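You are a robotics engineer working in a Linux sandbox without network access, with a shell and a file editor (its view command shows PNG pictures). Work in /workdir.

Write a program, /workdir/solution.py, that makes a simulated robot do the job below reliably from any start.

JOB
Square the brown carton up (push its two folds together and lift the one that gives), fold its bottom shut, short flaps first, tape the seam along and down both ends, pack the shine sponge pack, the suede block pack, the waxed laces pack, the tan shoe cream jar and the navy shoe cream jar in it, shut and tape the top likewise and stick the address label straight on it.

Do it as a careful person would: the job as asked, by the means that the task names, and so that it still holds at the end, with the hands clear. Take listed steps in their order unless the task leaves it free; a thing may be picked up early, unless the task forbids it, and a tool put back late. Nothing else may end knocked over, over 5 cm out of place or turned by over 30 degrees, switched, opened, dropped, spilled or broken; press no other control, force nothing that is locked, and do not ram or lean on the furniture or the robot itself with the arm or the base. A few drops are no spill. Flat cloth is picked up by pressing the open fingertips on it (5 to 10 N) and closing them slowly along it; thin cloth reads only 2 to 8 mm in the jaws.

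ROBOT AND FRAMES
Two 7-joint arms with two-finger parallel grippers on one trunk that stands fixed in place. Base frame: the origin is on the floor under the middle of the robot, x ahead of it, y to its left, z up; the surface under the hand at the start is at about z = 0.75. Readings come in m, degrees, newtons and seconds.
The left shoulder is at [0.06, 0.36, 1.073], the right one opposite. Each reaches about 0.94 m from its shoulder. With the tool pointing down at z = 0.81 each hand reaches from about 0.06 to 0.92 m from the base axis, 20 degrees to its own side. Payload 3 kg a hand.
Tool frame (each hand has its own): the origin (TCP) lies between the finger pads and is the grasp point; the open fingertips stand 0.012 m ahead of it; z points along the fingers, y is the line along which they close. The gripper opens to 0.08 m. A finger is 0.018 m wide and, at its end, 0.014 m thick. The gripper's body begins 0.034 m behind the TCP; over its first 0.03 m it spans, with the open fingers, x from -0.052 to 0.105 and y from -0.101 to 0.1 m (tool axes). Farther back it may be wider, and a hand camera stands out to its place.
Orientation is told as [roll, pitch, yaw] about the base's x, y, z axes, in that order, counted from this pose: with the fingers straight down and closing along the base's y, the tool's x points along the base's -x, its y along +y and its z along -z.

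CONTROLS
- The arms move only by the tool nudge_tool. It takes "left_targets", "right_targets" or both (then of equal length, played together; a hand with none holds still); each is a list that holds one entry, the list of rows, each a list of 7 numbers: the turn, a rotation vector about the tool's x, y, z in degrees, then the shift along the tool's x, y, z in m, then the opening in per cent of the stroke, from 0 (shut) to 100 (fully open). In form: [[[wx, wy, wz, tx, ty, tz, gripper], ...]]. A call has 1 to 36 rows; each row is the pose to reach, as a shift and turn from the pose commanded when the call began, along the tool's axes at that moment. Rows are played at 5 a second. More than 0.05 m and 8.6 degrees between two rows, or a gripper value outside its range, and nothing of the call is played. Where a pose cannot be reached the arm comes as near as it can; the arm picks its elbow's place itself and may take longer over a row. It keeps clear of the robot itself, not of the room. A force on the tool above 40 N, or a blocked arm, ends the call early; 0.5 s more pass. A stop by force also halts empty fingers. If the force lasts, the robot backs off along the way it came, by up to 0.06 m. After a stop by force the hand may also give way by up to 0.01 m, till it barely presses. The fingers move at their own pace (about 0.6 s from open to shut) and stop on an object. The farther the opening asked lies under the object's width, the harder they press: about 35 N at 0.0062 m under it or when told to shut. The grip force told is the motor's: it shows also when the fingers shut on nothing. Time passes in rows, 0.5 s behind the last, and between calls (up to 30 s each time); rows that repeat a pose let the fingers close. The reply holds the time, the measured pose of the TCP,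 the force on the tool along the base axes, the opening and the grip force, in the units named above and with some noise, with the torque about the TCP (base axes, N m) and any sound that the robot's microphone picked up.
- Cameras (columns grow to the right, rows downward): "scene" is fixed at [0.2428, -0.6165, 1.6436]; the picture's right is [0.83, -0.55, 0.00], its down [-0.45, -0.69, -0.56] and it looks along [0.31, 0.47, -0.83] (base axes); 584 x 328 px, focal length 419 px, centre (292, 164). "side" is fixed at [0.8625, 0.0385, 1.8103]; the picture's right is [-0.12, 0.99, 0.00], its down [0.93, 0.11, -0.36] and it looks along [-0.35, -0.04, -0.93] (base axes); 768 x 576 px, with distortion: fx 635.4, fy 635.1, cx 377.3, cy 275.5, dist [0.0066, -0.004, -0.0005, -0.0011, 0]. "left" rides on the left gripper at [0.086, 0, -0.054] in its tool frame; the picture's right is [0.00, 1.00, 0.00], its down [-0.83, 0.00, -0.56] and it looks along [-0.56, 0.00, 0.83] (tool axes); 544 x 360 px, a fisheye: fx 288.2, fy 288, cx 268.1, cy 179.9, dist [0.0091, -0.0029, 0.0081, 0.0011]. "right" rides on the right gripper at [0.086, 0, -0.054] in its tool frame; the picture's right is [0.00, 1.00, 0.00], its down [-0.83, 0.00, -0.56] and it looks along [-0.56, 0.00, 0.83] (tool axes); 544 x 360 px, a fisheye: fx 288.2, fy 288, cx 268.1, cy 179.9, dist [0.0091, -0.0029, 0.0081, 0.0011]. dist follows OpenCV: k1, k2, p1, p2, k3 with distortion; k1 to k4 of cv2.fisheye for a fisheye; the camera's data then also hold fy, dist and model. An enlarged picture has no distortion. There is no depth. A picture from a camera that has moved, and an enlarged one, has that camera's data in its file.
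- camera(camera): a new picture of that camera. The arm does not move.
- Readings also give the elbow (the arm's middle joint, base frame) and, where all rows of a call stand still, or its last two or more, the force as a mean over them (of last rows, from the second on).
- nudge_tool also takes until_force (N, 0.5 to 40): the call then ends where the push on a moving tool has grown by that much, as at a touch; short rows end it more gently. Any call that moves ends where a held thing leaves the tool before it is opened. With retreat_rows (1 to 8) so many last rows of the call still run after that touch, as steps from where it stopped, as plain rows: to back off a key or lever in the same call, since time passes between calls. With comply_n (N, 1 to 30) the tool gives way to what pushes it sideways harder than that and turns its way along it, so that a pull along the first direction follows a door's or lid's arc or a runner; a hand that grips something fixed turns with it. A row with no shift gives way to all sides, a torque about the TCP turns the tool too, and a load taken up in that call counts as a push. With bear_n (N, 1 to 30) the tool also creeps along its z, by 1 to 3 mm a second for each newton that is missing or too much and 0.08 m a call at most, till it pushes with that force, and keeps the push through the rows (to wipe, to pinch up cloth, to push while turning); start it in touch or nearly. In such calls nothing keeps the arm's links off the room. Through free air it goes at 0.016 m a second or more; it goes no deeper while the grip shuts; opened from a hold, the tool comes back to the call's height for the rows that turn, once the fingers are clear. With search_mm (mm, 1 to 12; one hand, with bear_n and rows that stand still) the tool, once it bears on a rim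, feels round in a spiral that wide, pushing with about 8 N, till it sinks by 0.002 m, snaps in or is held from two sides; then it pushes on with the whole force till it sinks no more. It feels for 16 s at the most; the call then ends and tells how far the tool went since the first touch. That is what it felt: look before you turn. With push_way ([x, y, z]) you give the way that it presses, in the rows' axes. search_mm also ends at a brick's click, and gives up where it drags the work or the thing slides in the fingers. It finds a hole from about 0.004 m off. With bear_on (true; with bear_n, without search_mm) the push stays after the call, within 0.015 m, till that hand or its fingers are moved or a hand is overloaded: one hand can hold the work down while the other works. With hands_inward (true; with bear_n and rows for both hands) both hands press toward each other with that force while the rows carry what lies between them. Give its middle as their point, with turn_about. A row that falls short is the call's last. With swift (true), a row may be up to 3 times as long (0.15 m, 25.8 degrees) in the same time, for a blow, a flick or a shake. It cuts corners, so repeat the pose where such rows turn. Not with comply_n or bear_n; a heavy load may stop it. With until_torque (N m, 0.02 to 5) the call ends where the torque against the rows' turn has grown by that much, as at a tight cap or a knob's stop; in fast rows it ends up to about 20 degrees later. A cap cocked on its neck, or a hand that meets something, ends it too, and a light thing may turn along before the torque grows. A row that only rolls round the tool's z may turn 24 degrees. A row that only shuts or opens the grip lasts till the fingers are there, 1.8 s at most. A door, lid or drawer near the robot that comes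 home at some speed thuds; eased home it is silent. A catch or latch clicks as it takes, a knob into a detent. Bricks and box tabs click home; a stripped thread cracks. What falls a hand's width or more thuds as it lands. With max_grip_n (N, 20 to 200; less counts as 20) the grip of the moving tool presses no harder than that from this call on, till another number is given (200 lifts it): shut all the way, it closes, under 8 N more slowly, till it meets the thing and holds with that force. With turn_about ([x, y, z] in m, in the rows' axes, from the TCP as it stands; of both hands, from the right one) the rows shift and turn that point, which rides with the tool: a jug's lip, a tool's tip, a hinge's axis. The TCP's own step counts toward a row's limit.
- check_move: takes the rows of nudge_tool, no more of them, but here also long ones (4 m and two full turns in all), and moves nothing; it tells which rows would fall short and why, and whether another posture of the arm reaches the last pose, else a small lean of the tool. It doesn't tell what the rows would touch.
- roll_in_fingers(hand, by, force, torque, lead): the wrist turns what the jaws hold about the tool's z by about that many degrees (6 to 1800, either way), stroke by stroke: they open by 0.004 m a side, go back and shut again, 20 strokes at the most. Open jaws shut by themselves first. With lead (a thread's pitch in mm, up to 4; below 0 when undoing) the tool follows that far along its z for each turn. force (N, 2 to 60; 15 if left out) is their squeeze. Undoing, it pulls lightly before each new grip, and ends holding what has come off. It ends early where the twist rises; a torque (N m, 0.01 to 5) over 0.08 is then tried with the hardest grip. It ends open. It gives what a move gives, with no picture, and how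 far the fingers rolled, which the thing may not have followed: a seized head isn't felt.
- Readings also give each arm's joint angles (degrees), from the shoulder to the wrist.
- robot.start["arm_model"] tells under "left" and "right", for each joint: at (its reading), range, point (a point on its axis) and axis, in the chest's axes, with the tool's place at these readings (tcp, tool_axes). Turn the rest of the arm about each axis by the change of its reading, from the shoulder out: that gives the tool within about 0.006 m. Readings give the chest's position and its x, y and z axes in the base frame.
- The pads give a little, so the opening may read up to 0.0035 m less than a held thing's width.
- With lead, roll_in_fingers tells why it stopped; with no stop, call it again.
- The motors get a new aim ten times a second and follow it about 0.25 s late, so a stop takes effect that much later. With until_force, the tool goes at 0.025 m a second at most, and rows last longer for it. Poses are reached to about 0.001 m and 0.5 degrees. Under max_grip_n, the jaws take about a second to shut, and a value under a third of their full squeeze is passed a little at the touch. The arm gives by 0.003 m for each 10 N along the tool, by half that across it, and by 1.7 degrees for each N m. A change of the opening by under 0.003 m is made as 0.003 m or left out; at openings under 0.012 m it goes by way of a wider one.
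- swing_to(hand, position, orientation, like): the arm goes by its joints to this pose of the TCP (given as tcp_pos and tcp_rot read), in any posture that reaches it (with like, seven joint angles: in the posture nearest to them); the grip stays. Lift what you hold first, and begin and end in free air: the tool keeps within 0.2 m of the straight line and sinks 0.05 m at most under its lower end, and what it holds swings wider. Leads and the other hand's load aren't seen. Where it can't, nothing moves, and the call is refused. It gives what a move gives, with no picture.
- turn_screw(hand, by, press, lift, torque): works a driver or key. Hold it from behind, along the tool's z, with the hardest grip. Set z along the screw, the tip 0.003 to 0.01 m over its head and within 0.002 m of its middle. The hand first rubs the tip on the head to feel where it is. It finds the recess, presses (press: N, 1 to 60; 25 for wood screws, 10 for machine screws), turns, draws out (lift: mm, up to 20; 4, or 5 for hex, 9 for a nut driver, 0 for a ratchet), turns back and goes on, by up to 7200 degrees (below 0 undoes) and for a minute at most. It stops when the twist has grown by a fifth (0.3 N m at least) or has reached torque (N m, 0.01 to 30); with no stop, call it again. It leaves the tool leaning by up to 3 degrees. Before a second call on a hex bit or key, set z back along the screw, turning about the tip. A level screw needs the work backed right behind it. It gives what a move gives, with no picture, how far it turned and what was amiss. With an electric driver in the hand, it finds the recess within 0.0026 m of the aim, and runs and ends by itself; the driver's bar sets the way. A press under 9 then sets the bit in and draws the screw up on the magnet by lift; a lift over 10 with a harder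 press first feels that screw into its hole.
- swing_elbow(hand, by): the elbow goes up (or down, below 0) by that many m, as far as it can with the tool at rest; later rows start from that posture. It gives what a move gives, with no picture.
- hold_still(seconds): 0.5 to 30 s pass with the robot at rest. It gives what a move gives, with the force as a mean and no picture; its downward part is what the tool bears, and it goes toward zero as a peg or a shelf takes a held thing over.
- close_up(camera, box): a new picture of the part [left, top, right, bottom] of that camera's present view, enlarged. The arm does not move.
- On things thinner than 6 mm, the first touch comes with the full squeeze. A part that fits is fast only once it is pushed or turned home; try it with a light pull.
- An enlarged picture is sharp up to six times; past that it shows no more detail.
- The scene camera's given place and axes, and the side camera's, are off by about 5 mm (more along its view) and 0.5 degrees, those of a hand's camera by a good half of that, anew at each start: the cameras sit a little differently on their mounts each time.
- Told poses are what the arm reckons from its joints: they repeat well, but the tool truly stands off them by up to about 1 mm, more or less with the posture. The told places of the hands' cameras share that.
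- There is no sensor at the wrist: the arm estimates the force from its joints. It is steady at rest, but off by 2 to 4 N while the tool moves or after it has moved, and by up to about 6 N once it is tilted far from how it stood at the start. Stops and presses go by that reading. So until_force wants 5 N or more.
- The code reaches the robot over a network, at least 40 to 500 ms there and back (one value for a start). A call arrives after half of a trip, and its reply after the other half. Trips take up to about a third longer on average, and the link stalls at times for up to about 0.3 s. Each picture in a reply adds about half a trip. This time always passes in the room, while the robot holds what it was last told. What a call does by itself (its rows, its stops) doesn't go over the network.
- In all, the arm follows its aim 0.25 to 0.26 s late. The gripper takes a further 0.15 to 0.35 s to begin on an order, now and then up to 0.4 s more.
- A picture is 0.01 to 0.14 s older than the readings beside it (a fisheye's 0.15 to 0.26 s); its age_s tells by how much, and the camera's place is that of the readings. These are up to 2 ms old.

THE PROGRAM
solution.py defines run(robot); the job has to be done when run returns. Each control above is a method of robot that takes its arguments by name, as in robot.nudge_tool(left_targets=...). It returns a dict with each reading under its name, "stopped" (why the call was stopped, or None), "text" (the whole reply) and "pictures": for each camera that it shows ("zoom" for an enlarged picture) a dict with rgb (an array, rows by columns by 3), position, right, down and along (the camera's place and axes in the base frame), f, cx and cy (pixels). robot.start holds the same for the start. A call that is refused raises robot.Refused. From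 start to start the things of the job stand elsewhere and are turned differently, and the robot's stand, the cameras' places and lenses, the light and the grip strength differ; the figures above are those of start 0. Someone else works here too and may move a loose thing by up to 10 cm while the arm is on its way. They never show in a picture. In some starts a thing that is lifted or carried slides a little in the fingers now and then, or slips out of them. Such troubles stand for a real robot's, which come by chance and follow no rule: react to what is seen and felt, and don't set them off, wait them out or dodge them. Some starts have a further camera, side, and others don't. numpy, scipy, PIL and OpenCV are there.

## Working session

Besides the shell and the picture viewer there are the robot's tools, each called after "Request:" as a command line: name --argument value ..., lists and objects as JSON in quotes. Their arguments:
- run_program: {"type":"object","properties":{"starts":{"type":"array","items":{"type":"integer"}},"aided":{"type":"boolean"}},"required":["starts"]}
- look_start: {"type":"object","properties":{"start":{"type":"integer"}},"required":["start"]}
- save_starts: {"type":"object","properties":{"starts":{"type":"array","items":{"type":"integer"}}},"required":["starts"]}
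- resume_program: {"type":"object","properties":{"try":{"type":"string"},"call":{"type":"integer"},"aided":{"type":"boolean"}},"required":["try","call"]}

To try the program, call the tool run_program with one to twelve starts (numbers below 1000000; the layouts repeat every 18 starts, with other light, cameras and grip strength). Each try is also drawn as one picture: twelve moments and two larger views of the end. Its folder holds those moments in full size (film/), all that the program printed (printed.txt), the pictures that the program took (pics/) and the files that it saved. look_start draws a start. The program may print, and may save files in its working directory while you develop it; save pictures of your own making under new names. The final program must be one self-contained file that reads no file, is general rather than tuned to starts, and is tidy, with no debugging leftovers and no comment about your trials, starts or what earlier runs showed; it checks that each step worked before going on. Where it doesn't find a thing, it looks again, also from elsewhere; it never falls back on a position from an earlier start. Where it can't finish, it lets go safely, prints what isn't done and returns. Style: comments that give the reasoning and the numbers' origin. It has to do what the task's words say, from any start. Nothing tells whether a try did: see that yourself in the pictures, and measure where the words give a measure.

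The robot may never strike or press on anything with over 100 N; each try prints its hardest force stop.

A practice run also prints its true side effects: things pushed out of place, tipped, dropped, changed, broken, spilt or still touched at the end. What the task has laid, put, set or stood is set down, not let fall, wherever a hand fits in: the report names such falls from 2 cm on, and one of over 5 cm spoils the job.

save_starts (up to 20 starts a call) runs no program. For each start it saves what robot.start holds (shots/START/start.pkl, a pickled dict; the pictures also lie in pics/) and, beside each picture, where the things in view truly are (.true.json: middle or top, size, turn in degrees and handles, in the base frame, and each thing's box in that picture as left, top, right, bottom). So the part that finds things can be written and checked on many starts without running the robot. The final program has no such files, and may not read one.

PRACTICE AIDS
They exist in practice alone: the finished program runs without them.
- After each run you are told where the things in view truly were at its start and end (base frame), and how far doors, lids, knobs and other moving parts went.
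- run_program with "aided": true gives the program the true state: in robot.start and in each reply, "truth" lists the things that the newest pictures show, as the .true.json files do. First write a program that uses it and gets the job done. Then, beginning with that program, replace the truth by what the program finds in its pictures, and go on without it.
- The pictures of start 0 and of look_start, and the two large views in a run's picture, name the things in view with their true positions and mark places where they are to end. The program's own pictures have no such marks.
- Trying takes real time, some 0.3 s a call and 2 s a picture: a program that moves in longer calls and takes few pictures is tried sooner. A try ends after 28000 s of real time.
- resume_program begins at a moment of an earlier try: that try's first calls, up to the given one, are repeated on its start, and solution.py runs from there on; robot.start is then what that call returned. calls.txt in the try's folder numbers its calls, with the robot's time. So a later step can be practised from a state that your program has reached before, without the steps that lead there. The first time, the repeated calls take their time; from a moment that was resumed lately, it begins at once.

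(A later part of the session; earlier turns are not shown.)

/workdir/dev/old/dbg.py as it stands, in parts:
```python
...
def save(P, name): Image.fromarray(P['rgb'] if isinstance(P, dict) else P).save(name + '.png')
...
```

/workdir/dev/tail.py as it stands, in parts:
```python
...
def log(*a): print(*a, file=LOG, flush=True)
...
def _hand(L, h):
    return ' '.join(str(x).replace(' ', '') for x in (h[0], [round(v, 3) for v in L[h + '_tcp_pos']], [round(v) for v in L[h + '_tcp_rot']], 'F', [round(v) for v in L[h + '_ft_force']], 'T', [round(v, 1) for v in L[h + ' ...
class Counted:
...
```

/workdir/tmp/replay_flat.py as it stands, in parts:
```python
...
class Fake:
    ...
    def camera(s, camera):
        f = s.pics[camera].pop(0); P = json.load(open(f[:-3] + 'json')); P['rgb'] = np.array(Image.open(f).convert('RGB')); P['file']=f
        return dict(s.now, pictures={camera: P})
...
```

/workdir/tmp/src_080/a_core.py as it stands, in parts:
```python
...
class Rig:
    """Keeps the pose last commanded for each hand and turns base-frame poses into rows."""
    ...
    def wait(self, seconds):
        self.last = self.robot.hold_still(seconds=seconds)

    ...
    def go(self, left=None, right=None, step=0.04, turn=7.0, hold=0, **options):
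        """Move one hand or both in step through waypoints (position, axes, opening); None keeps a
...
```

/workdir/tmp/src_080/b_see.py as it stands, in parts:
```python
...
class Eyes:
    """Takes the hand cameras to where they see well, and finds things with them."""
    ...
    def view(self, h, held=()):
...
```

```bash
cd /workdir; sed -n 330,590p src/c_moves.py
```

```text
    views = then, View(dict(then.picture, rgb=view.picture['rgb']), then.lens, then.hiding)
    before, after = (Finder([v], 'red', shape).refine((0, 0), (0.005, 4)) for v in views)
    return after - before


def gun_pose(box, slip, along, up, lean):
    """The tool's pose for the roller's middle over the seam, allowing for the gun's slip in the jaws.
    The gun points down and travels toward +u, with its handle leaning that way by `lean`."""
    ahead, side = leaning(box.u, lean), np.cross(Z, box.u)
    axes = np.column_stack([ahead, np.cross(side, ahead), side])
    return at(box.c + box.u * along, box.top + up) + axes @ (GUN_GRIP - X * slip[0]), axes @ rot(Y, -slip[1]) @ GUN_HAND


def run_tape(rig, eyes, box, slip):
    """Roll the tape on: up the right end wall, along the seam and down the left end wall. The left
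    hand holds the flaps down ahead of the roller. Round the edges the roller goes free, because the
    jaws are too weak to push it over them; the tape is drawn tight over them all the same."""
    end, tail = HALF_U + CARD / 2, 0.06
    roller = partial(gun_pose, box, slip)

    def pressed(along, up, lean, newtons=8, wall=False):
        """The roller pressed on a point of the lid or the right wall, with a drag of a quarter of that.
        The arm gives 0.0003 m per N, and the gun 0.0013 more across the line from the jaws to the roller."""
        normal, travel = (-box.u, Z) if wall else (Z, box.u)
        force = newtons * (normal - 0.25 * travel)
        p, R = roller(along + ROLLER * normal @ box.u, up + ROLLER * normal[2], lean)
        soft = unit(np.cross(box.w, at(box.c + box.u * along, box.top + up) - p))
        return p - 0.0003 * force - 0.0013 * soft * (soft @ force), R

    # The open left hand comes down astride the seam, one finger on each flap.
    hold, R = at(box.c + box.u * 0.07, box.top), hand(leaning(box.u, 25), box.u)
    rig.swing('left', hold + Z * 0.18 + box.u * 0.03, R, 45)
    rig.go(left=(hold + Z * 0.09, R, 100), hold=1)
    eyes.confirm(box, 'left')
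    rig.go(left=(hold + Z * 0.022,), step=0.008)
    rig.go(left=(hold + Z * 0.008,), step=0.002, hold=2)
    # The elbow is kept level throughout; left alone it would drift till a joint runs out.
    rig.elbow('right', 88)
    rig.go(right=roller(-end - ROLLER - 0.015, -tail, 5), step=0.02)
    # The tape needs about 4 N to catch. At the wall a weak grip gives way at little more than that,
    # and it holds best while it is giving way: so more is asked, and more again a third of the way up.
    rig.go(right=pressed(-end, -tail, 5, 10, wall=True), step=0.004, hold=2)
    rig.go(right=pressed(-end, -0.036, 5, 12, wall=True), step=0.004)
    rig.go(right=pressed(-end, -0.036, 5, 14, wall=True), step=0.004, hold=1)
    rig.go(right=[pressed(-end, -0.02, 5, 15, wall=True), pressed(-end, -0.003, 5, 11, wall=True)], step=0.004)
    over = [roller(along - end, up, 5) for along, up in ((-0.005, 0.008), (-0.001, 0.02), (0.01, 0.02))]
    rig.go(right=over + [pressed(0.01 - end, 0, 5)], step=0.004)
    rig.elbow('right', 86)
    rig.go(right=pressed(-0.03, 0, 5), step=0.005)
    rig.elbow('right', 86)
    # The tape holds the flaps now. The left hand makes way, and holds the carton by its far edge.
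    rig.go(left=(hold + Z * 0.06 + box.u * 0.01,), step=0.015)
    hold, R = at(box.c + box.w * 0.074, box.top), hand(leaning(box.w, 25), box.w)
    rig.go(left=[(hold + Z * 0.08 + box.u * 0.06 + box.w * 0.03, R), (hold + Z * 0.03,)])
    rig.go(left=(hold + Z * 0.008,), step=0.004, hold=2)
    # The handle leans ever more, as the roll has to clear the lid while the roller is down the wall.
    rig.go(right=[pressed(along, 0, 5 + 35 * ramp(along, -0.03, end))
                  for along in np.linspace(-0.025, end - 0.003, 30)])
    rig.go(right=[roller(end + 0.013, 0.013, 44), roller(end + 0.021, 0.002, 50),
                  roller(end + 0.021, -0.014, 54)], step=0.005, turn=3)
    rig.go(right=roller(end + ROLLER - 0.011, -0.013, 54), step=0.003, hold=1)
    rig.go(right=roller(end + ROLLER - 0.011, -0.056, 54), step=0.004, hold=1)
    rig.go(right=[roller(end + ROLLER + 0.02, -0.056, 54), roller(end + ROLLER + 0.02, 0.04, 40)], step=0.02)
    rig.go(left=[(hold + Z * 0.04 + box.w * 0.02,), (hold + V(0, 0.12, 0.07),)])
    rig.park('left')
    rig.go(right=roller(-0.03, 0.06, 5))
    rig.elbow('right', 86)


def tape(rig, eyes, gun, box, home):
    """Fetch the gun, tape the seam and lay the gun down at `home`, also if the taping fails."""
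    def lay_back():
        p, R = gun_grip(*home)
        rig.go(right=[ready, (at(p, 1.08), R)])
        rig.elbow('right', 70)
        rig.go(right=(p + Z * 0.04,))
        rig.go(right=(p + Z * 0.001,), step=0.005, hold=1, until_force=10)
        rig.go(right=[(None, None, 45)] * 3 + [(p + Z * 0.2,)])

    take_gun(rig, eyes, gun)
    taken, at_rest = (rig.p['right'], rig.R['right']), eyes.view('right')
    ready = gun_pose(box, (0, 0), -HALF_U - 0.06, 0.03, -10)
    try:
        rig.go(right=(taken[0] + Z * 0.04,), step=0.01)
        rig.go(right=[(at(taken[0], 1.08),), ready], hold=1)
        rig.expect('right', HANDLE, 'the tape gun')
        slip = gun_slip(eyes.view('right'), at_rest, *taken)
        if abs(slip[0]) > 0.015 or abs(slip[1]) > 10:       # more would take the wrist out of its range
            raise Failed('the tape gun has slipped in the jaws')
        run_tape(rig, eyes, box, slip)
    except Dropped:
        raise
    except Failed:
        rig.rise('left')
        rig.park('left')
        rig.go(right=(rig.p['right'] + Z * 0.1,), step=0.02)
        lay_back()
        raise
    lay_back()


# ---------------------------------------------------------------------------------------------
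# The goods and the label
# ---------------------------------------------------------------------------------------------

CARRY_Z = 1.02          # the TCP's height with a good that passes over the flaps
SPARE = 0.014           # how much wider than a good the jaws open; it is seen to within 0.003 m


class Hold(NamedTuple):
    """How a good sits in the jaws. Its place is (its middle, the way the camera points, its foot's height)."""
    kind: Kind
    shift: float        # of the fingers from its middle, toward the camera
    depth: float        # of the fingertips under its top

    def pose(self, c, camera_yaw, foot):
        """The hand is placed, and for a jar leant, so that its back clears the carton's wall."""
        lean, ahead = (7, 0.003) if self.kind.jar else (0, 0.005)
        toward = heading(camera_yaw)
        p = at(c + toward * (ahead + self.shift), foot + self.kind.size[2] + TIP - self.depth)
        return p, hand(leaning(toward, lean), toward)

    def on_end(self):
        return self.kind.size[2] > self.kind.size[0]

    def check(self, rig):
        rig.expect('left', self.kind.size[1], self.kind.name)


def holds(thing):
    """The ways to hold a good, best first: by the middle, 0.016 m down a pack or 0.01 m down a lid;
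    then those for a tight spot. The fingertips stay over the board, also if the good lies beside it."""
    kind = thing.kind
    usual = min(0.01 if kind.most else 0.016, thing.rest[0] + kind.size[2] - BOARD_TOP - 0.003)
    end = kind.size[0] / 2 - 0.011
    shifts = [0] if kind.jar else [0, end / 2, -end / 2, end, -end]
    return [Hold(kind, shift, depth) for shift in shifts for depth in (usual, min(usual, 0.008))]


def take_good(rig, eyes, thing, hold, camera_yaw):
    """Returns the place where it was taken."""
    p, R = hold.pose(thing.c, camera_yaw, thing.rest[0])
    rig.park('right')
    rig.swing('left', at(p, CARRY_Z), R, 50)
    rig.go(left=(p + Z * 0.06, R, (hold.kind.size[1] + SPARE) / PER_CENT), hold=1)
    now = eyes.confirm(thing, 'left')
    place = now.c, camera_yaw + now.yaw - thing.yaw, thing.rest[0]
    rig.reach('left', *hold.pose(*place))
    rig.go(left=(None, None, 0), hold=5, max_grip_n=20)
    hold.check(rig)
    return place


def carry_good(rig, hold, start, end):
    """Up, and over to above another place. The turn has a stop half way, to keep to the wrist's range."""
    way = [hold.pose(*[a + (b - a) * k for a, b in zip(start, end)]) for k in (0, 0.5, 1)]
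    if rig.p['left'][2] < CARRY_Z - 0.05:
        rig.go(left=(rig.p['left'] + Z * 0.05,), step=0.015)
    rig.go(left=[(at(p, CARRY_Z), R) for p, R in way])
    hold.check(rig)


def lower_good(rig, hold, place, clear, aside=0 * Z):
    """Come down fast till the foot is at `clear`, then by touch, and let go. Up to the last 0.01 m
    the hand keeps `aside` of the place."""
    p, R = hold.pose(*place)
    rig.go(left=(p + aside + Z * (clear - place[2]), R), step=0.02)
    rig.go(left=[(p + aside + Z * 0.011,), (p + Z * 0.003,), (p,)], step=0.004, hold=1, until_force=10)
    hold.check(rig)
    rig.go(left=(None, None, (hold.kind.size[1] + SPARE) / PER_CENT), hold=3)
    if hold.on_end():           # one finger tips it onto its face
        rig.go(left=[(None, None, 100)] * 3 + [(rig.p['left'] + R[:, 1] * 0.06,)], step=0.008)
    rig.go(left=(rig.p['left'] + Z * 0.05,), step=0.015)
    rig.go(left=(at(rig.p['left'], CARRY_Z), None, 100), hold=1, max_grip_n=200)


def pack(rig, eyes, thing, hold, camera_yaw, box, across, foot):
    """Set a good down in the carton, `across` from its middle and with its foot at that height. The
    gripper's body nearly fills the carton: it enters with its jaws along the carton, and with its
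    camera toward the wall that the good is farther from."""
    start = take_good(rig, eyes, thing, hold, camera_yaw)
    place = box.c + box.w * across, box.yaw + 180 * (across > 0), foot
    aside = -box.w * 0.006          # clear of the far wall, or of the packs' pile
    entry = place[0] + aside, *place[1:]
    carry_good(rig, hold, start, entry)
    try:
        length, width, height = hold.kind.size
        held = slab(*entry[0][:2], box.yaw, (length + 0.02, width + 0.012), CARRY_Z + 0.01, height + 0.02)
        eyes.confirm(box, 'left', held=[held])
        lower_good(rig, hold, place, FLOOR + 0.08, aside)       # over all that can be in there yet
    except Dropped:
        raise
    except Failed:          # back to where it stood
        carry_good(rig, hold, entry, start)
        lower_good(rig, hold, start, start[2] + 0.03)
        raise


def label_hand(ahead, pitch):
    """One pad over the other, on a plane that slopes down along `ahead` by `pitch`."""
    return hand(ahead * cosd(pitch) - Z * sind(pitch), np.cross(ahead, Z))


def take_label(rig, eyes, label):
    """The label's near end sticks out of the feeder. Pinch 0.018 m of it and peel it off upward."""
    def pinch():
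        R = label_hand(label.w, 40)         # any flatter, and the gripper's body would touch the board
        return at(label.c - label.w * (LABEL_SIZE[0] / 2 - 0.018), LABEL_Z) - R[:, 2] * TIP, R

    over = pinch()[0] + label.w * 0.05 + Z * 0.17, label_hand(label.w, 52)
    rig.swing('right', *over, 70)
    label = eyes.confirm(label, 'right')
    p, R = pinch()
    rig.go(right=[(p - label.w * 0.03 + Z * 0.05, R, 35), (p - label.w * 0.025,)])
    rig.go(right=(p,), step=0.01)
    p = p + Z * 0.013                       # the lower finger bends the end up into the jaws' slope
    rig.go(right=(p, R, 18), step=0.004)
    rig.go(right=(p, R, 0), hold=4)
    rig.go(right=(p + Z * 0.06,), step=0.005)
    rig.go(right=(over[0] + Z * 0.013, over[1]), step=0.02, hold=1)
    if Finder([eyes.view('right')], 'white', label.kind.shape).quality(label.pose) > 0.3:
        raise Failed('the label is still on the feeder')


def lay_label(rig, eyes, box, middle):
    """The label hangs from the jaws. Let its free end catch on the lid, draw the rest down after it
    along the carton, which keeps it straight, and slip the lower finger out from under it."""
    ahead = -box.u

    def pose(back, up, pitch):
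        """Of the fingertips from where the free end is to lie."""
        R = label_hand(ahead, pitch)
        return at(middle + ahead * (0.06 - back), box.top + up) - R[:, 2] * TIP, R

    rig.swing('right', *pose(0.065, 0.2, 45), 55)
    p, R = pose(0.065, 0.1, 40)
    rig.go(right=(p, R), step=0.025, turn=5, hold=1)
    eyes.confirm(box, 'right', held=[block(p + R[:, 2] * 0.06 - Z * 0.01, R[:, 0] * 0.045, R[:, 2] * 0.06, Z * 0.02)])
    # The hand draws back and steepens as it sinks, so that the label curls onto the lid without a fold.
    way = (0.068, 0.072, 40), (0.078, 0.05, 44), (0.086, 0.032, 54), (0.09, 0.02, 64)
    rig.go(right=[pose(*point) for point in way], step=0.004)
    rig.go(right=(None, None, 20), hold=4)
    rig.go(right=(rig.p['right'] - ahead * 0.025 + Z * 0.004,), step=0.004)
    rig.go(right=(rig.p['right'] + Z * 0.06,), step=0.01)


def press_label(rig, label, box):
    """Press it on in the middle and at both ends; 0.003 m of overtravel give about 12 N."""
    R = hand(-Z, -box.u)
    rig.swing('right', at(label.c, box.top + 0.15), R, 50)
    for along in (0, 0.038, -0.038):
        p = at(label.c + box.u * along, box.top + TIP)
        rig.go(right=(p + Z * 0.012, R, 25), step=0.03)
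        rig.go(right=(p - Z * 0.003,), step=0.004, hold=3)
        rig.go(right=(p + Z * 0.012,), step=0.01)
    rig.go(right=(p + Z * 0.12,))
```

```bash
cd /workdir; cat tmp/m.py; python3 tmp/m.py 080_start178 171_right 174_right 178_right 184_left 185_right 188_right
```

```text
import sys
from PIL import Image, ImageDraw
run=sys.argv[1]; names=sys.argv[2:]
ims=[Image.open(f'/workdir/runs/{run}/pics/{n}.png').convert('RGB') for n in names]
cols=3 if len(ims)>4 else 2; w,h=ims[0].size
out=Image.new('RGB',(w*cols,h*((len(ims)+cols-1)//cols)))
for i,(im,n) in enumerate(zip(ims,names)):
    ImageDraw.Draw(im).text((5,5),n,fill=(255,255,0)); out.paste(im,(i%cols*w,i//cols*h))
out.save('/workdir/tmp/a.png')
```

View /workdir/tmp/a.png

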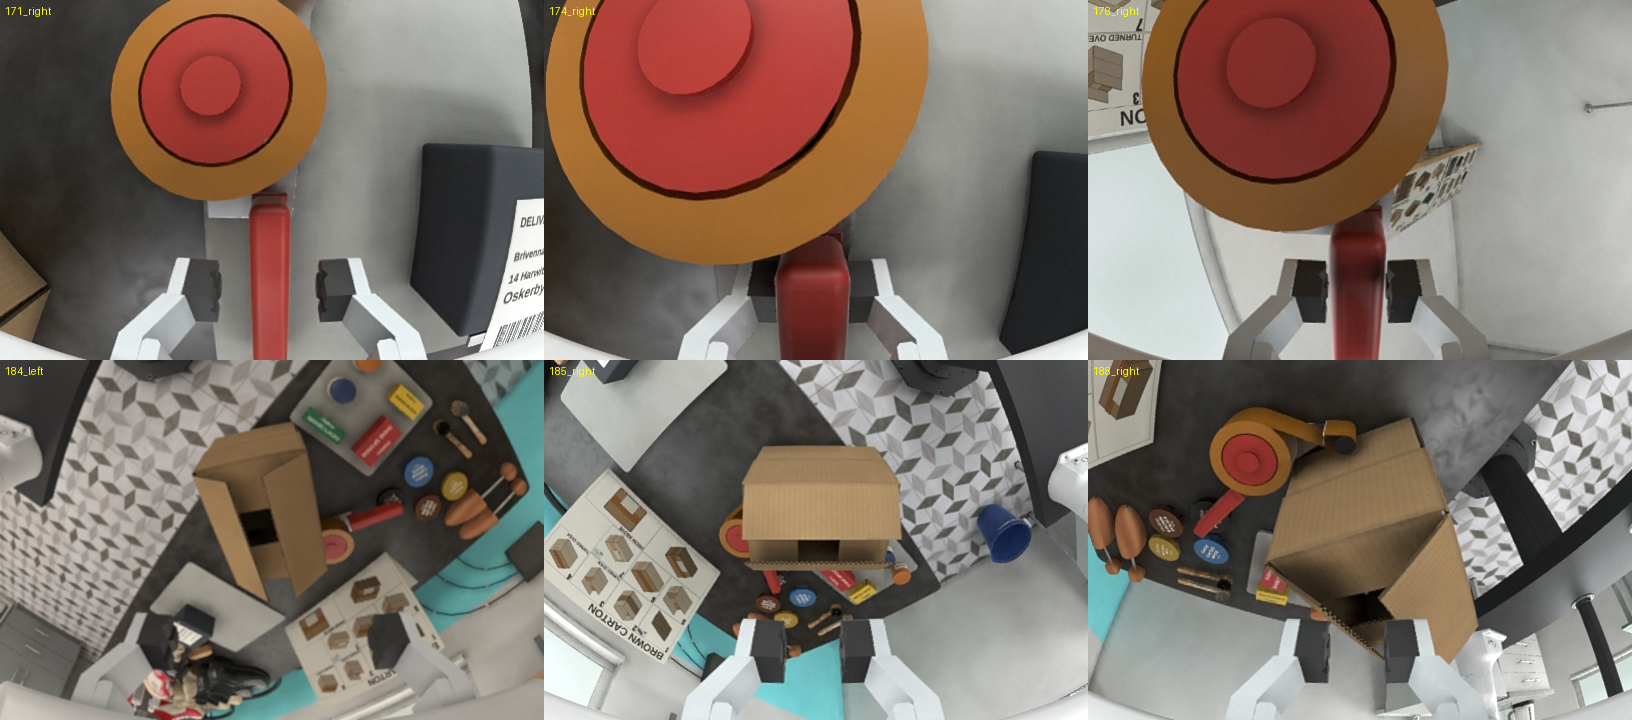

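```bash
cd /workdir; cat dev/b.sh; cat dev/mkstate.py; ls dev; cat tmp/ed.py; cat runs/080_start178/pics/178_right.json; cat runs/080_start178/pics/174_right.json
```

```text
#!/bin/bash
# usage: b.sh final | b.sh dev [from upto [run]] ; extra dev code in tmp/extra.py if EXTRA=1
cd /workdir; cat src/a_core.py src/b_see.py src/c_moves.py src/d_job.py > solution.py
if [ "$1" != final ]; then
  cat dev/tail.py >> solution.py; S=""
  [ -n "$4" ] && S=$(base64 -w0 runs/$4/state$2.pkl) ; [ -n "$4" ] && grep -s "=== step $2 " runs/$4/log.txt
  echo "FROM, UPTO, STATE = ${2:-0}, ${3:-99}, '$S'" >> solution.py
  [ -n "$EXTRA" ] && cat $EXTRA >> solution.py
fi
python3 -m py_compile solution.py && echo built $@
"""mkstate.py RUN STEP CALL : a resume state for a run of the final build, from its survey pictures (the carton is looked for anew)."""
import sys, glob, json, pickle, os
from PIL import Image
RUN, step, call = sys.argv[1], int(sys.argv[2]), int(sys.argv[3])
for f in ('a_core', 'b_see', 'c_moves', 'd_job'): exec(compile(open(f'/workdir/src/{f}.py').read(), f, 'exec'))
time.sleep = lambda s: None
class Fake:
    class Refused(Exception): pass
    def __init__(s):
        s.start = {}
        for h in HANDS: s.start.update({h + '_tcp_pos': [0.5, 0.2 * SIDE[h], 1.07], h + '_tcp_rot': [0, 0, 0], h + '_grip_width': 0.08})
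        s.now = dict(s.start, stopped=None)
        s.pics = {h: [f for f in sorted(glob.glob(f'/workdir/runs/{RUN}/pics/*_{h}.png')) if '/000_' not in f] for h in HANDS}
    def swing_to(s, hand, position, orientation, like):
        s.now = dict(s.now, **{hand + '_tcp_pos': position, hand + '_tcp_rot': orientation}); return s.now
    def camera(s, camera):
        f = s.pics[camera].pop(0); P = json.load(open(f[:-3] + 'json')); P['rgb'] = np.array(Image.open(f).convert('RGB'))
        return dict(s.now, pictures={camera: P})
job = Job(Fake()); job.survey()
KINDS = dict(LYING=LYING, UPTURNED=UPTURNED, UPRIGHT=UPRIGHT, GUN=GUN, LABEL_FED=LABEL_FED, LABEL_LAID=LABEL_LAID, **{f'G{i}': k for i, k in enumerate(GOODS)}, **BOARDS)
def _pack(v):
    if isinstance(v, Seen): return ('seen', next(n for n, k in KINDS.items() if k is v.kind), v.pose)
    if isinstance(v, list): return [_pack(x) for x in v]
    if isinstance(v, dict): return {k: _pack(x) for k, x in v.items()}
    return v
J = {k: _pack(v) for k, v in vars(job).items() if k not in ('rig', 'eyes', 'faults')}
work, fill = job.work_place[:2], job.fill_place[:2]
J['box'] = {4: ('UPTURNED', [*work, 50, 90, 0, 0, 0, 0]), 5: ('UPTURNED', [*work, 50, 90, 52, 52, 88, 88]), 6: ('UPTURNED', [*work, 50, 90, 90, 90, 90, 90]),
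            7: ('UPRIGHT', [*fill, 0, 90, 0, 0, 0, 0]), 8: ('UPRIGHT', [*fill, 0, 90, -45, 0, 0, 0]), 9: ('UPRIGHT', [*work, 50, 90, 52, 52, 88, 88]), 10: ('UPRIGHT', [*work, 50, 90, 90, 90, 90, 90])}[step]
J['box'] = ('seen', J['box'][0], V(*J['box'][1]))
pickle.dump(dict(n=call, job=J, rig=None, lenses={h: (l.mount, l.cast) for h, l in job.eyes.lenses.items()}), open(f'/workdir/runs/{RUN}/state{step}.pkl', 'wb'))
print({k: v.round(3).tolist() for k, v in vars(job).items() if isinstance(v, np.ndarray)}, job.gun.pose.round(3), [round(g.quality, 2) for g in job.goods])
ak.py
b.sh
base.py
cam.py
dry.py
dry2.py
e1.py
e10.py
e11.py
e12.py
e13.py
e14.py
e15.py
e16.py
e17.py
e18.py
e19.py
e2.py
e20.py
e21.py
e22.py
e23.py
e24.py
e25.py
e26.py
e27.py
e28.py
e3.py
e4.py
e5.py
e6.py
e7.py
e8.py
e9.py
gun.py
job.py
kin.py
last.sh
logs.sh
mkstate.py
mont.py
old
see.py
sweep.py
t_truth.py
tail.py
views.py
def sub(f, old, new, n=1):
    s=open(f).read(); assert s.count(old)>=1, (f, old[:60]); assert n!=1 or s.count(old)==1, (f, 'many', old[:60]); open(f,'w').write(s.replace(old,new))
def cut(f, a, b, new):
    s=open(f).read(); i=s.index(a); j=s.index(b,i); open(f,'w').write(s[:i]+new+s[j:])
A,B,C,D=[f'/workdir/src/{x}.py' for x in ('a_core','b_see','c_moves','d_job')]
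{"position": [0.7872, -0.2638, 1.0885], "right": [-0.7477, 0.6406, 0.1749], "down": [0.0492, -0.2093, 0.9766], "along": [0.6622, 0.7388, 0.125], "f": 288.2, "cx": 268.1, "cy": 179.9, "fy": 288.0, "dist": [0.0091, -0.0029, 0.0081, 0.0011], "model": "fisheye", "age_s": 0.161}{"position": [0.8182, -0.4023, 0.8738], "right": [-0.0424, -0.9991, -0.0011], "down": [-0.9904, 0.0419, 0.1311], "along": [-0.131, 0.0066, -0.9913], "f": 288.2, "cx": 268.1, "cy": 179.9, "fy": 288.0, "dist": [0.0091, -0.0029, 0.0081, 0.0011], "model": "fisheye", "age_s": 0.181}
```

View /workdir/runs/080_start178/film.png

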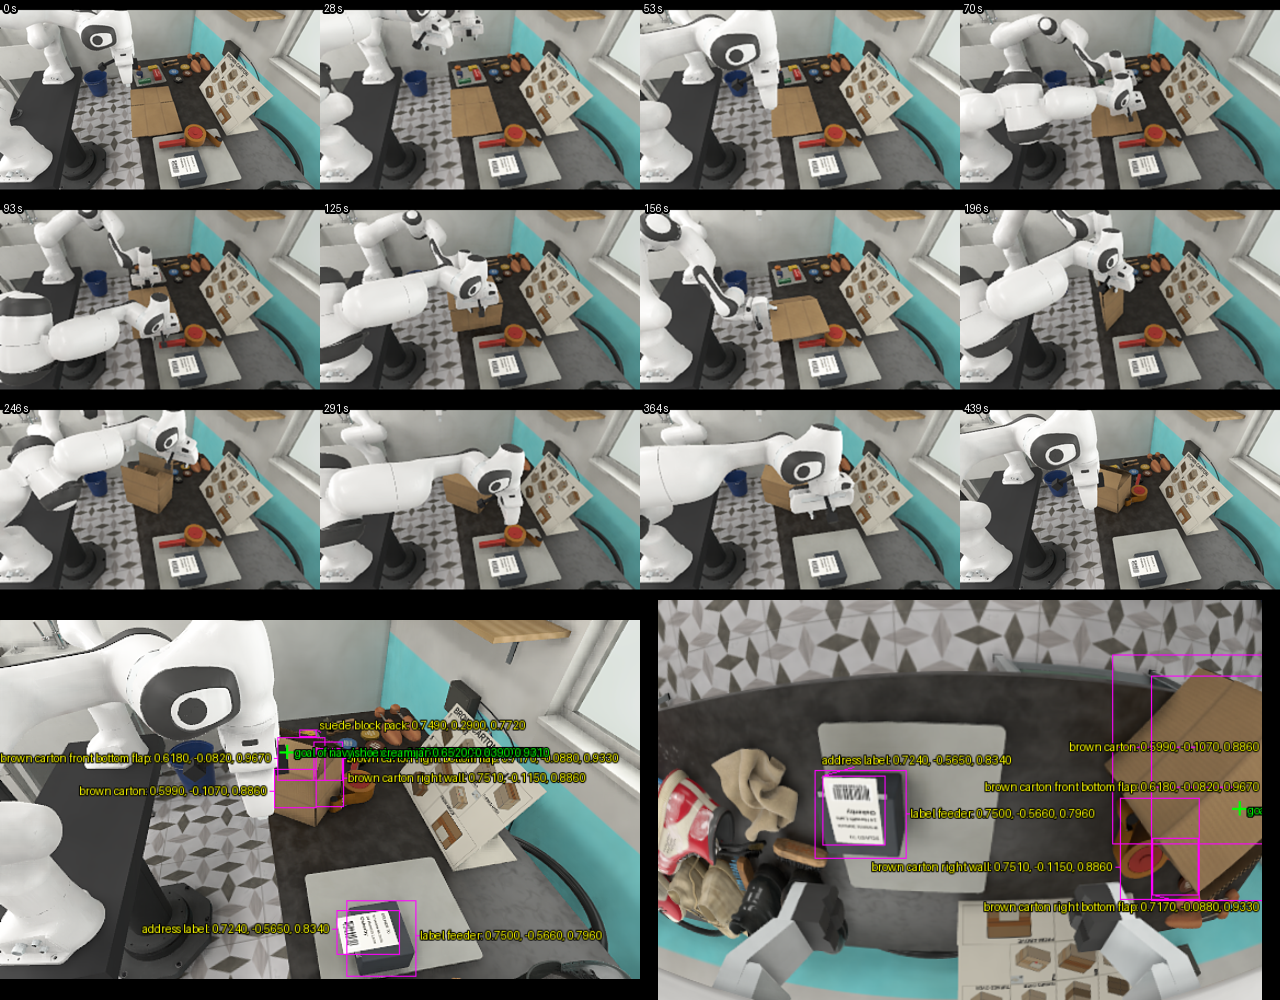

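```bash
cd /workdir; cat dev/tail.py; python3 dev/mkstate.py 080_start178 5 131
```

```text
# ======================= development tail =======================
import sys as _sys, json as _json, pickle as _pickle, base64 as _b64, time as _time, traceback as _tb
LOG = open('log.txt', 'w'); VIEWS = open('views.json', 'w'); KNOWN = {}; NOW = dict(n=0, step='', depth=0)
def log(*a): print(*a, file=LOG, flush=True)
_SKIP = {'play', 'go', 'follow', 'swing', 'swing_both', 'wait', 'elbow', 'park', 'reach', 'view', 'call', 'along', '<listcomp>', '<genexpr>', '<lambda>', '<dictcomp>', 'aim', 'look', '_where', '__init__', 'expect', 'wrapped', '_failed', 'find', 'see_box', 'achieve', 'release', 'rise'}
def _where():
    f = _sys._getframe(1)
    while f and f.f_code.co_name in _SKIP: f = f.f_back
    return f'{f.f_code.co_name}:{f.f_lineno}' if f else '?'
def _hand(L, h):
    return ' '.join(str(x).replace(' ', '') for x in (h[0], [round(v, 3) for v in L[h + '_tcp_pos']], [round(v) for v in L[h + '_tcp_rot']], 'F', [round(v) for v in L[h + '_ft_force']], 'T', [round(v, 1) for v in L[h + '_torque']], 'w', L[h + '_grip_width'], 'q', [round(v) for v in L[h + '_joint angles']]))
class Counted:
    def __init__(s, r): s._r = r; s.start = r.start; s.Refused = r.Refused; s.last = r.start
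    def __getattr__(s, k):
        f = getattr(s._r, k)
        def call(**kw):
            NOW['n'] += 1; n = NOW['n']; t0 = _time.time()
            try: L = f(**kw)
            except s.Refused as e: log(f'[{n}] {k} {_where()} REFUSED {e}'); raise
            KNOWN.update({t['name']: dict(t, n=n) for t in L.get('truth') or []})
            if k == 'camera':
                print(_json.dumps(dict(n=n, camera=kw['camera'], tag=NOW['step'] + ' ' + _where(), truth=L.get('truth'), state={a: v for a, v in s.last.items() if a.split('_')[0] in HANDS}), default=lambda a: np.asarray(a).tolist()), file=VIEWS, flush=True)
                log(f'[{n}] pic {kw["camera"]} {_where()} {"SLOW %.0fs " % (_time.time() - t0) if _time.time() - t0 > 60 else ""}')
            else:
                s.last = L; hs = [kw['hand']] if 'hand' in kw else [h for h in HANDS if h + '_targets' in kw] or HANDS
                sound = [l for l in L['text'].split('\n') if 'sound' in l.lower() or 'heard' in l.lower()]
                log(f'[{n}] {k[:5]} {_where()} t={L.get("time")} {"SLOW %.0fs " % (_time.time() - t0) if _time.time() - t0 > 60 else ""}{"STOP " + L["stopped"][:100] if L.get("stopped") else ""} {" ".join(sound)[:100]} | ' + ' | '.join(_hand(L, h) for h in hs))
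            return L
        return call
def _true(kind):
    T = KNOWN; name = kind.name[4:]
    try:
        if name == 'carton':
            th = ([t['now'] if 'back' not in n else 180 - t['now'] for n, t in sorted(T.items(), key=lambda i: -i[1]['n']) if n.endswith('wall')] + [90])[0]; t = T['brown carton']; F = V(*t['centre'])
            if kind is LYING: return np.r_[F[:2], t['yaw'] + 90, th], t['n']
            yaw = wrap(t['yaw'] + 65, 180) + 25; w, u = box_axes(yaw); s = 1 if F[2] > 0.85 else -1
            return np.r_[(F + s * HALF_W * (w * sind(th) - u * cosd(th)))[:2], yaw, th], t['n']
        if name == 'tape gun': t = T['red tape gun']; return np.r_[t['handles'][0][:2], t['yaw']], t['n']
        t = T[name]; return np.r_[t['centre'][:2], t['yaw'] + 90 * (name == 'address label')], t['n']
    except KeyError: return None, 0
def _seen(s):
    true, n = _true(s.kind); text = f'{s.kind.name[4:]}{ {LYING: "/L", UPTURNED: "/D", UPRIGHT: "/U"}.get(s.kind, "")} ({s.pose[0]:.3f},{s.pose[1]:.3f}) ' + ' '.join(f'{v:.1f}' if abs(v) > 1.5 or i == 0 else f'{v:.3f}' for i, v in enumerate(s.pose[2:])) + f' q={s.quality:.2f}'
    if true is not None:
        e = s.pose[:len(true)] - true; e[2] = wrap(e[2], 180)
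        text += f'  err {e[0] * 1e3:.1f},{e[1] * 1e3:.1f}mm ' + ' '.join(f'{v:.1f}' for v in e[2:]) + (f' (old {NOW["n"] - n})' if NOW['n'] - n > 4 else '')
        if s.kind in (UPTURNED, UPRIGHT): text += ' ' + ','.join(f"{k[13:].replace(' flap', '').replace('bottom', 'b').replace('top', 't').replace(' ', '')}={t['now']:.0f}" for k, t in KNOWN.items() if k.endswith('flap') and 'now' in t and NOW['n'] - t['n'] < 4 and ('bottom' in k) == (s.kind is UPTURNED))
    return text
def _wrap(f, name, text):
    def wrapped(*a, **k):
        NOW['depth'] += 1; t0 = _time.process_time()
        try: r = f(*a, **k)
        finally: NOW['depth'] -= 1
        if NOW['depth'] == 0 or name != 'fit': log(f'[{NOW["n"]}] SEE {name} {_where()} {text(r)} cpu={_time.process_time() - t0:.1f}')
        elif not r: log(f'[{NOW["n"]}]   (fit {text(r)})')
        return r
    return wrapped
fit = _wrap(fit, 'fit', _seen); Eyes.find = _wrap(Eyes.find, 'find', _seen); Eyes.confirm = _wrap(Eyes.confirm, 'confirm', _seen)
lies_in = _wrap(lies_in, 'in', str); Job.grasp = _wrap(Job.grasp, 'grasp', str); tape_shows = _wrap(tape_shows, 'tape', str); gun_slip = _wrap(gun_slip, 'slip', lambda r: str(np.round(r, 4)))
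def _failed(self, *a):
    Exception.__init__(self, *a); f = _sys._getframe(1)
    log(f'[{NOW["n"]}] FAULT {_where()} {a[0]}', _seen(f.f_locals['now']) if f.f_code.co_name == 'confirm' else '')
Failed.__init__ = _failed
KINDS = dict(LYING=LYING, UPTURNED=UPTURNED, UPRIGHT=UPRIGHT, GUN=GUN, LABEL_FED=LABEL_FED, LABEL_LAID=LABEL_LAID, **{f'G{i}': k for i, k in enumerate(GOODS)}, **BOARDS)
def _pack(v):
    if isinstance(v, Seen): return ('seen', next(n for n, k in KINDS.items() if k is v.kind), v.pose)
    if isinstance(v, list): return [_pack(x) for x in v]
    if isinstance(v, dict): return {k: _pack(x) for k, x in v.items()}
    return v
class _NoFinder:
    views = []
    def quality(self, pose): return 0.7
def _unpack(v):
    if isinstance(v, tuple) and len(v) == 3 and isinstance(v[0], str): return Seen(KINDS[v[1]], _NoFinder(), v[2])
    if isinstance(v, list): return [_unpack(x) for x in v]
    if isinstance(v, dict): return {k: _unpack(x) for k, x in v.items()}
    return v
_steps, _run = Job.steps, run
def _logged_steps(job):
    def wrapped_step(i, what, f):
        def step():
            NOW['step'] = f's{i}'
            if i: job.rig.wait(0.5)
            log(f'=== step {i} {what} begins after call {NOW["n"]} t={job.rig.last.get("time")} {_time.strftime("%T")}')
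            _pickle.dump(dict(n=NOW['n'], job={k: _pack(v) for k, v in vars(job).items() if k not in ('rig', 'eyes', 'faults')}, rig=(job.rig.p, job.rig.R, job.rig.g), lenses={h: (l.mount, l.cast) for h, l in job.eyes.lenses.items()}), open(f'state{i}.pkl', 'wb'))
            f()
            if i == 0: log('   places', {k: v.round(3).tolist() for k, v in vars(job).items() if isinstance(v, np.ndarray)}, {h: (np.degrees(l.mount[:3]).round(2).tolist(), (l.mount[3:] * 1e3).round(1).tolist(), sum(len(p[1]) for p in l.pairs)) for h, l in job.eyes.lenses.items()})
        return step
    if STATE:
        S = _pickle.loads(_b64.b64decode(STATE)); NOW['n'] = S['n']; vars(job).update(_unpack(S['job'])); job.rig.p, job.rig.R, job.rig.g = S['rig'] or (job.rig.p, job.rig.R, job.rig.g)
        for h in HANDS: job.eyes.view(h); job.eyes.lenses[h].mount, job.eyes.lenses[h].cast = S['lenses'][h]
        if not S['rig']: job.see_box()
    return [(what, wrapped_step(i, what, f)) for i, (what, f) in enumerate(_steps(job))][FROM:UPTO + 1]
Job.steps = _logged_steps
def run(robot):
    try: _run(Counted(robot))
    except Exception: log(_tb.format_exc()); raise
    log(f'=== end after call {NOW["n"]} cpu {_time.process_time():.0f} {_time.strftime("%T")}')
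{'flat_place': [0.667, -0.056, 0.0], 'lane': [0.663, -0.124, 0.0], 'work_place': [0.663, -0.045, 0.0], 'fill_place': [0.663, -0.108, 0.0], 'spare_place': [0.663, -0.216, 0.0]} [ 0.712 -0.424 -2.25 ] [np.float64(0.76), np.float64(0.77), np.float64(0.76), np.float64(0.69), np.float64(0.7)]
```

```bash
cd /workdir; cat > tmp/extra.py <<'EOF'
def run(robot):
    r = Counted(robot); NOW['n'] = 142
    rig = Rig(r); eyes = Eyes(rig)
    log('start', _hand(robot.start, 'right') if 'right_tcp_pos' in robot.start else list(robot.start))
    rig.g['right'] = 0
    p, R = rig.p['right'].copy(), rig.R['right'].copy()
    try:
        rig.wait(0.5)
        rig.go(right=(p + Z * 0.1,), step=0.02); eyes.view('right')
        rig.go(right=(p, R)); eyes.view('right')
    except Failed as e: log('failed', e)
    r.camera(camera='scene')
EOF
EXTRA=tmp/extra.py dev/b.sh dev
```

```text
built dev
```

Request:
resume_program --try "080_start178" --call 141

```text
start 178: the program ran to its end; ended at 333 s after 6 calls; force stops 0; side effects: gun is still touched; picture: runs/081_start178/film.png
truly, at the start (base frame, m): brown carton middle [0.678, -0.051, 0.752], turned -93.0 degrees; shine sponge pack middle [0.762, 0.186, 0.777], turned -89.0 degrees; brown carton inside top [0.633, -0.048, 0.838], turned -93.0 degrees; suede block pack middle [0.749, 0.29, 0.772], turned 7.0 degrees; waxed laces pack middle [0.66, 0.135, 0.77], turned 4.0 degrees; tan shoe cream jar middle [0.629, 0.291, 0.779], turned -86.0 degrees; navy shoe cream jar middle [0.635, 0.211, 0.779], turned -86.0 degrees; address label middle [0.724, -0.565, 0.834], turned -93.0 degrees; brown carton back bottom flap middle [0.574, -0.215, 0.762], turned to 0.0 degrees (shut 90.0, open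 0.0); brown carton back wall middle [0.668, -0.221, 0.762], turned to 178.0 degrees (shut 90.0, open 0.0); order board middle [0.702, 0.221, 0.754], turned -86.0 degrees; brown carton left bottom flap middle [0.59, -0.011, 0.759], turned to 0.0 degrees (shut 90.0, open 0.0); brown carton front bottom flap middle [0.584, -0.046, 0.752], turned to 0.0 degrees (shut 90.0, open 0.0); brown carton back top flap middle [0.762, -0.226, 0.762], turned to 0.0 degrees (shut 90.0, open 0.0); brown carton left wall middle [0.68, -0.016, 0.759], turned to 2.0 degrees (shut 90.0, open 0.0); brown carton front top flap middle [0.771, -0.056, 0.752], turned to 0.0 degrees (shut 90.0, open 0.0)
truly, at the end (base frame, m): brown carton middle [0.606, -0.11, 0.886], turned -41.0 degrees; shine sponge pack middle [0.762, 0.186, 0.777], turned -89.0 degrees; brown carton inside top [0.663, -0.045, 0.931], turned -41.0 degrees; suede block pack middle [0.749, 0.29, 0.772], turned 7.0 degrees; waxed laces pack middle [0.66, 0.135, 0.77], turned 4.0 degrees; tan shoe cream jar middle [0.629, 0.291, 0.779], turned -86.0 degrees; navy shoe cream jar middle [0.635, 0.211, 0.779], turned -86.0 degrees; address label middle [0.724, -0.565, 0.834], turned -93.0 degrees; red tape gun middle [0.873, -0.19, 1.097], turned 166.0 degrees; brown carton right bottom flap middle [0.724, -0.096, 0.933], turned to 90.0 degrees (shut 90.0, open 0.0); brown carton right wall middle [0.757, -0.125, 0.886], turned to 88.8 degrees (shut 90.0, open 0.0); brown carton back bottom flap middle [0.701, -0.006, 0.965], turned to 49.1 degrees (shut 90.0, open 0.0); brown carton front bottom flap middle [0.627, -0.087, 0.967], turned to 46.8 degrees (shut 90.0, open 0.0); brown carton back wall middle [0.722, 0.019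, 0.886], turned to 91.2 degrees (shut 90.0, open 0.0); brown carton right top flap middle [0.756, -0.125, 0.797], turned to 0.4 degrees (shut 90.0, open 0.0); brown carton left bottom flap middle [0.604, 0.005, 0.934], turned to 88.5 degrees (shut 90.0, open 0.0)
truly, parts that move: brown carton back bottom flap turns from 90 (shut) to 0 (open) degrees: 0 at the start, -3 to 86.6 on the way, 49.1 at the end; brown carton back wall turns from 90 (shut) to 0 (open) degrees: 178 at the start, 45 to 178 on the way, 91.2 at the end; brown carton left bottom flap turns from 90 (shut) to 0 (open) degrees: 0 at the start, -0.6 to 148.6 on the way, 88.5 at the end; brown carton front bottom flap turns from 90 (shut) to 0 (open) degrees: 0 at the start, 0 to 83.3 on the way, 46.8 at the end; brown carton back top flap turns from 90 (shut) to 0 (open) degrees: 0 at the start, -0.1 to 1.3 on the way, 0.5 at the end; brown carton left wall turns from 90 (shut) to 0 (open) degrees: 2 at the start, 2 to 135 on the way, 88.8 at the end; brown carton front top flap turns from 90 (shut) to 0 (open) degrees: 0 at the start, 0 to 2.1 on the way, 1.6 at the end; brown carton left top flap turns from 90 (shut) to 0 (open) degrees: 0 at the start, -0.3 to 0.3 on the way, -0.2 at the end
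```

```bash
cd /workdir; cat runs/081_start178/log.txt; ls runs/081_start178/pics | grep png | tail -8; python3 - <<'EOF'
from PIL import Image
import glob
P=sorted(glob.glob('/workdir/runs/081_start178/pics/*.png'))
P=[p for p in P if p.endswith('right.png')][-2:]+[p for p in P if p.endswith('scene.png')][-1:]
print(P)
out=Image.new('RGB',(544*2+584,360)); x=0
for p in P:
    a=Image.open(p); out.paste(a,(x,0)); x+=a.size[0]
out.save('/workdir/tmp/a.png')
EOF
```

```text
start r [0.851,-0.203,1.141] [22,-61,30] F [-2,0,-5] T [0.1,-0.1,0.1] w 0.0216 q [-46,77,89,84,-47,32,-22]
[143] hold_ run:1917 t=328.3   | l [0.55,0.42,1.13] [0,0,0] F [1,0,1] T [0.2,0.1,0.1] w 0.0801 q [-100,48,113,119,-43,86,27] | r [0.851,-0.203,1.142] [21,-61,30] F [-2,0,-6] T [0.0,-0.1,0.1] w 0.0216 q [-46,77,89,84,-48,32,-22]
[144] nudge run:1918 t=330.0   | r [0.85,-0.202,1.242] [21,-61,30] F [-1,1,-4] T [-0.0,0.2,0.1] w 0.0216 q [-43,71,94,76,-44,40,-20]
[145] pic right run:1918 
[146] nudge run:1919 t=331.9   | r [0.85,-0.202,1.141] [21,-61,30] F [-1,1,-6] T [0.1,0.0,0.1] w 0.0216 q [-46,77,90,84,-48,32,-21]
[147] pic right run:1919 
[148] pic scene run:1921 
181_right.png
183_right.png
184_scene.png
['/workdir/runs/081_start178/pics/181_right.png', '/workdir/runs/081_start178/pics/183_right.png', '/workdir/runs/081_start178/pics/184_scene.png']
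```

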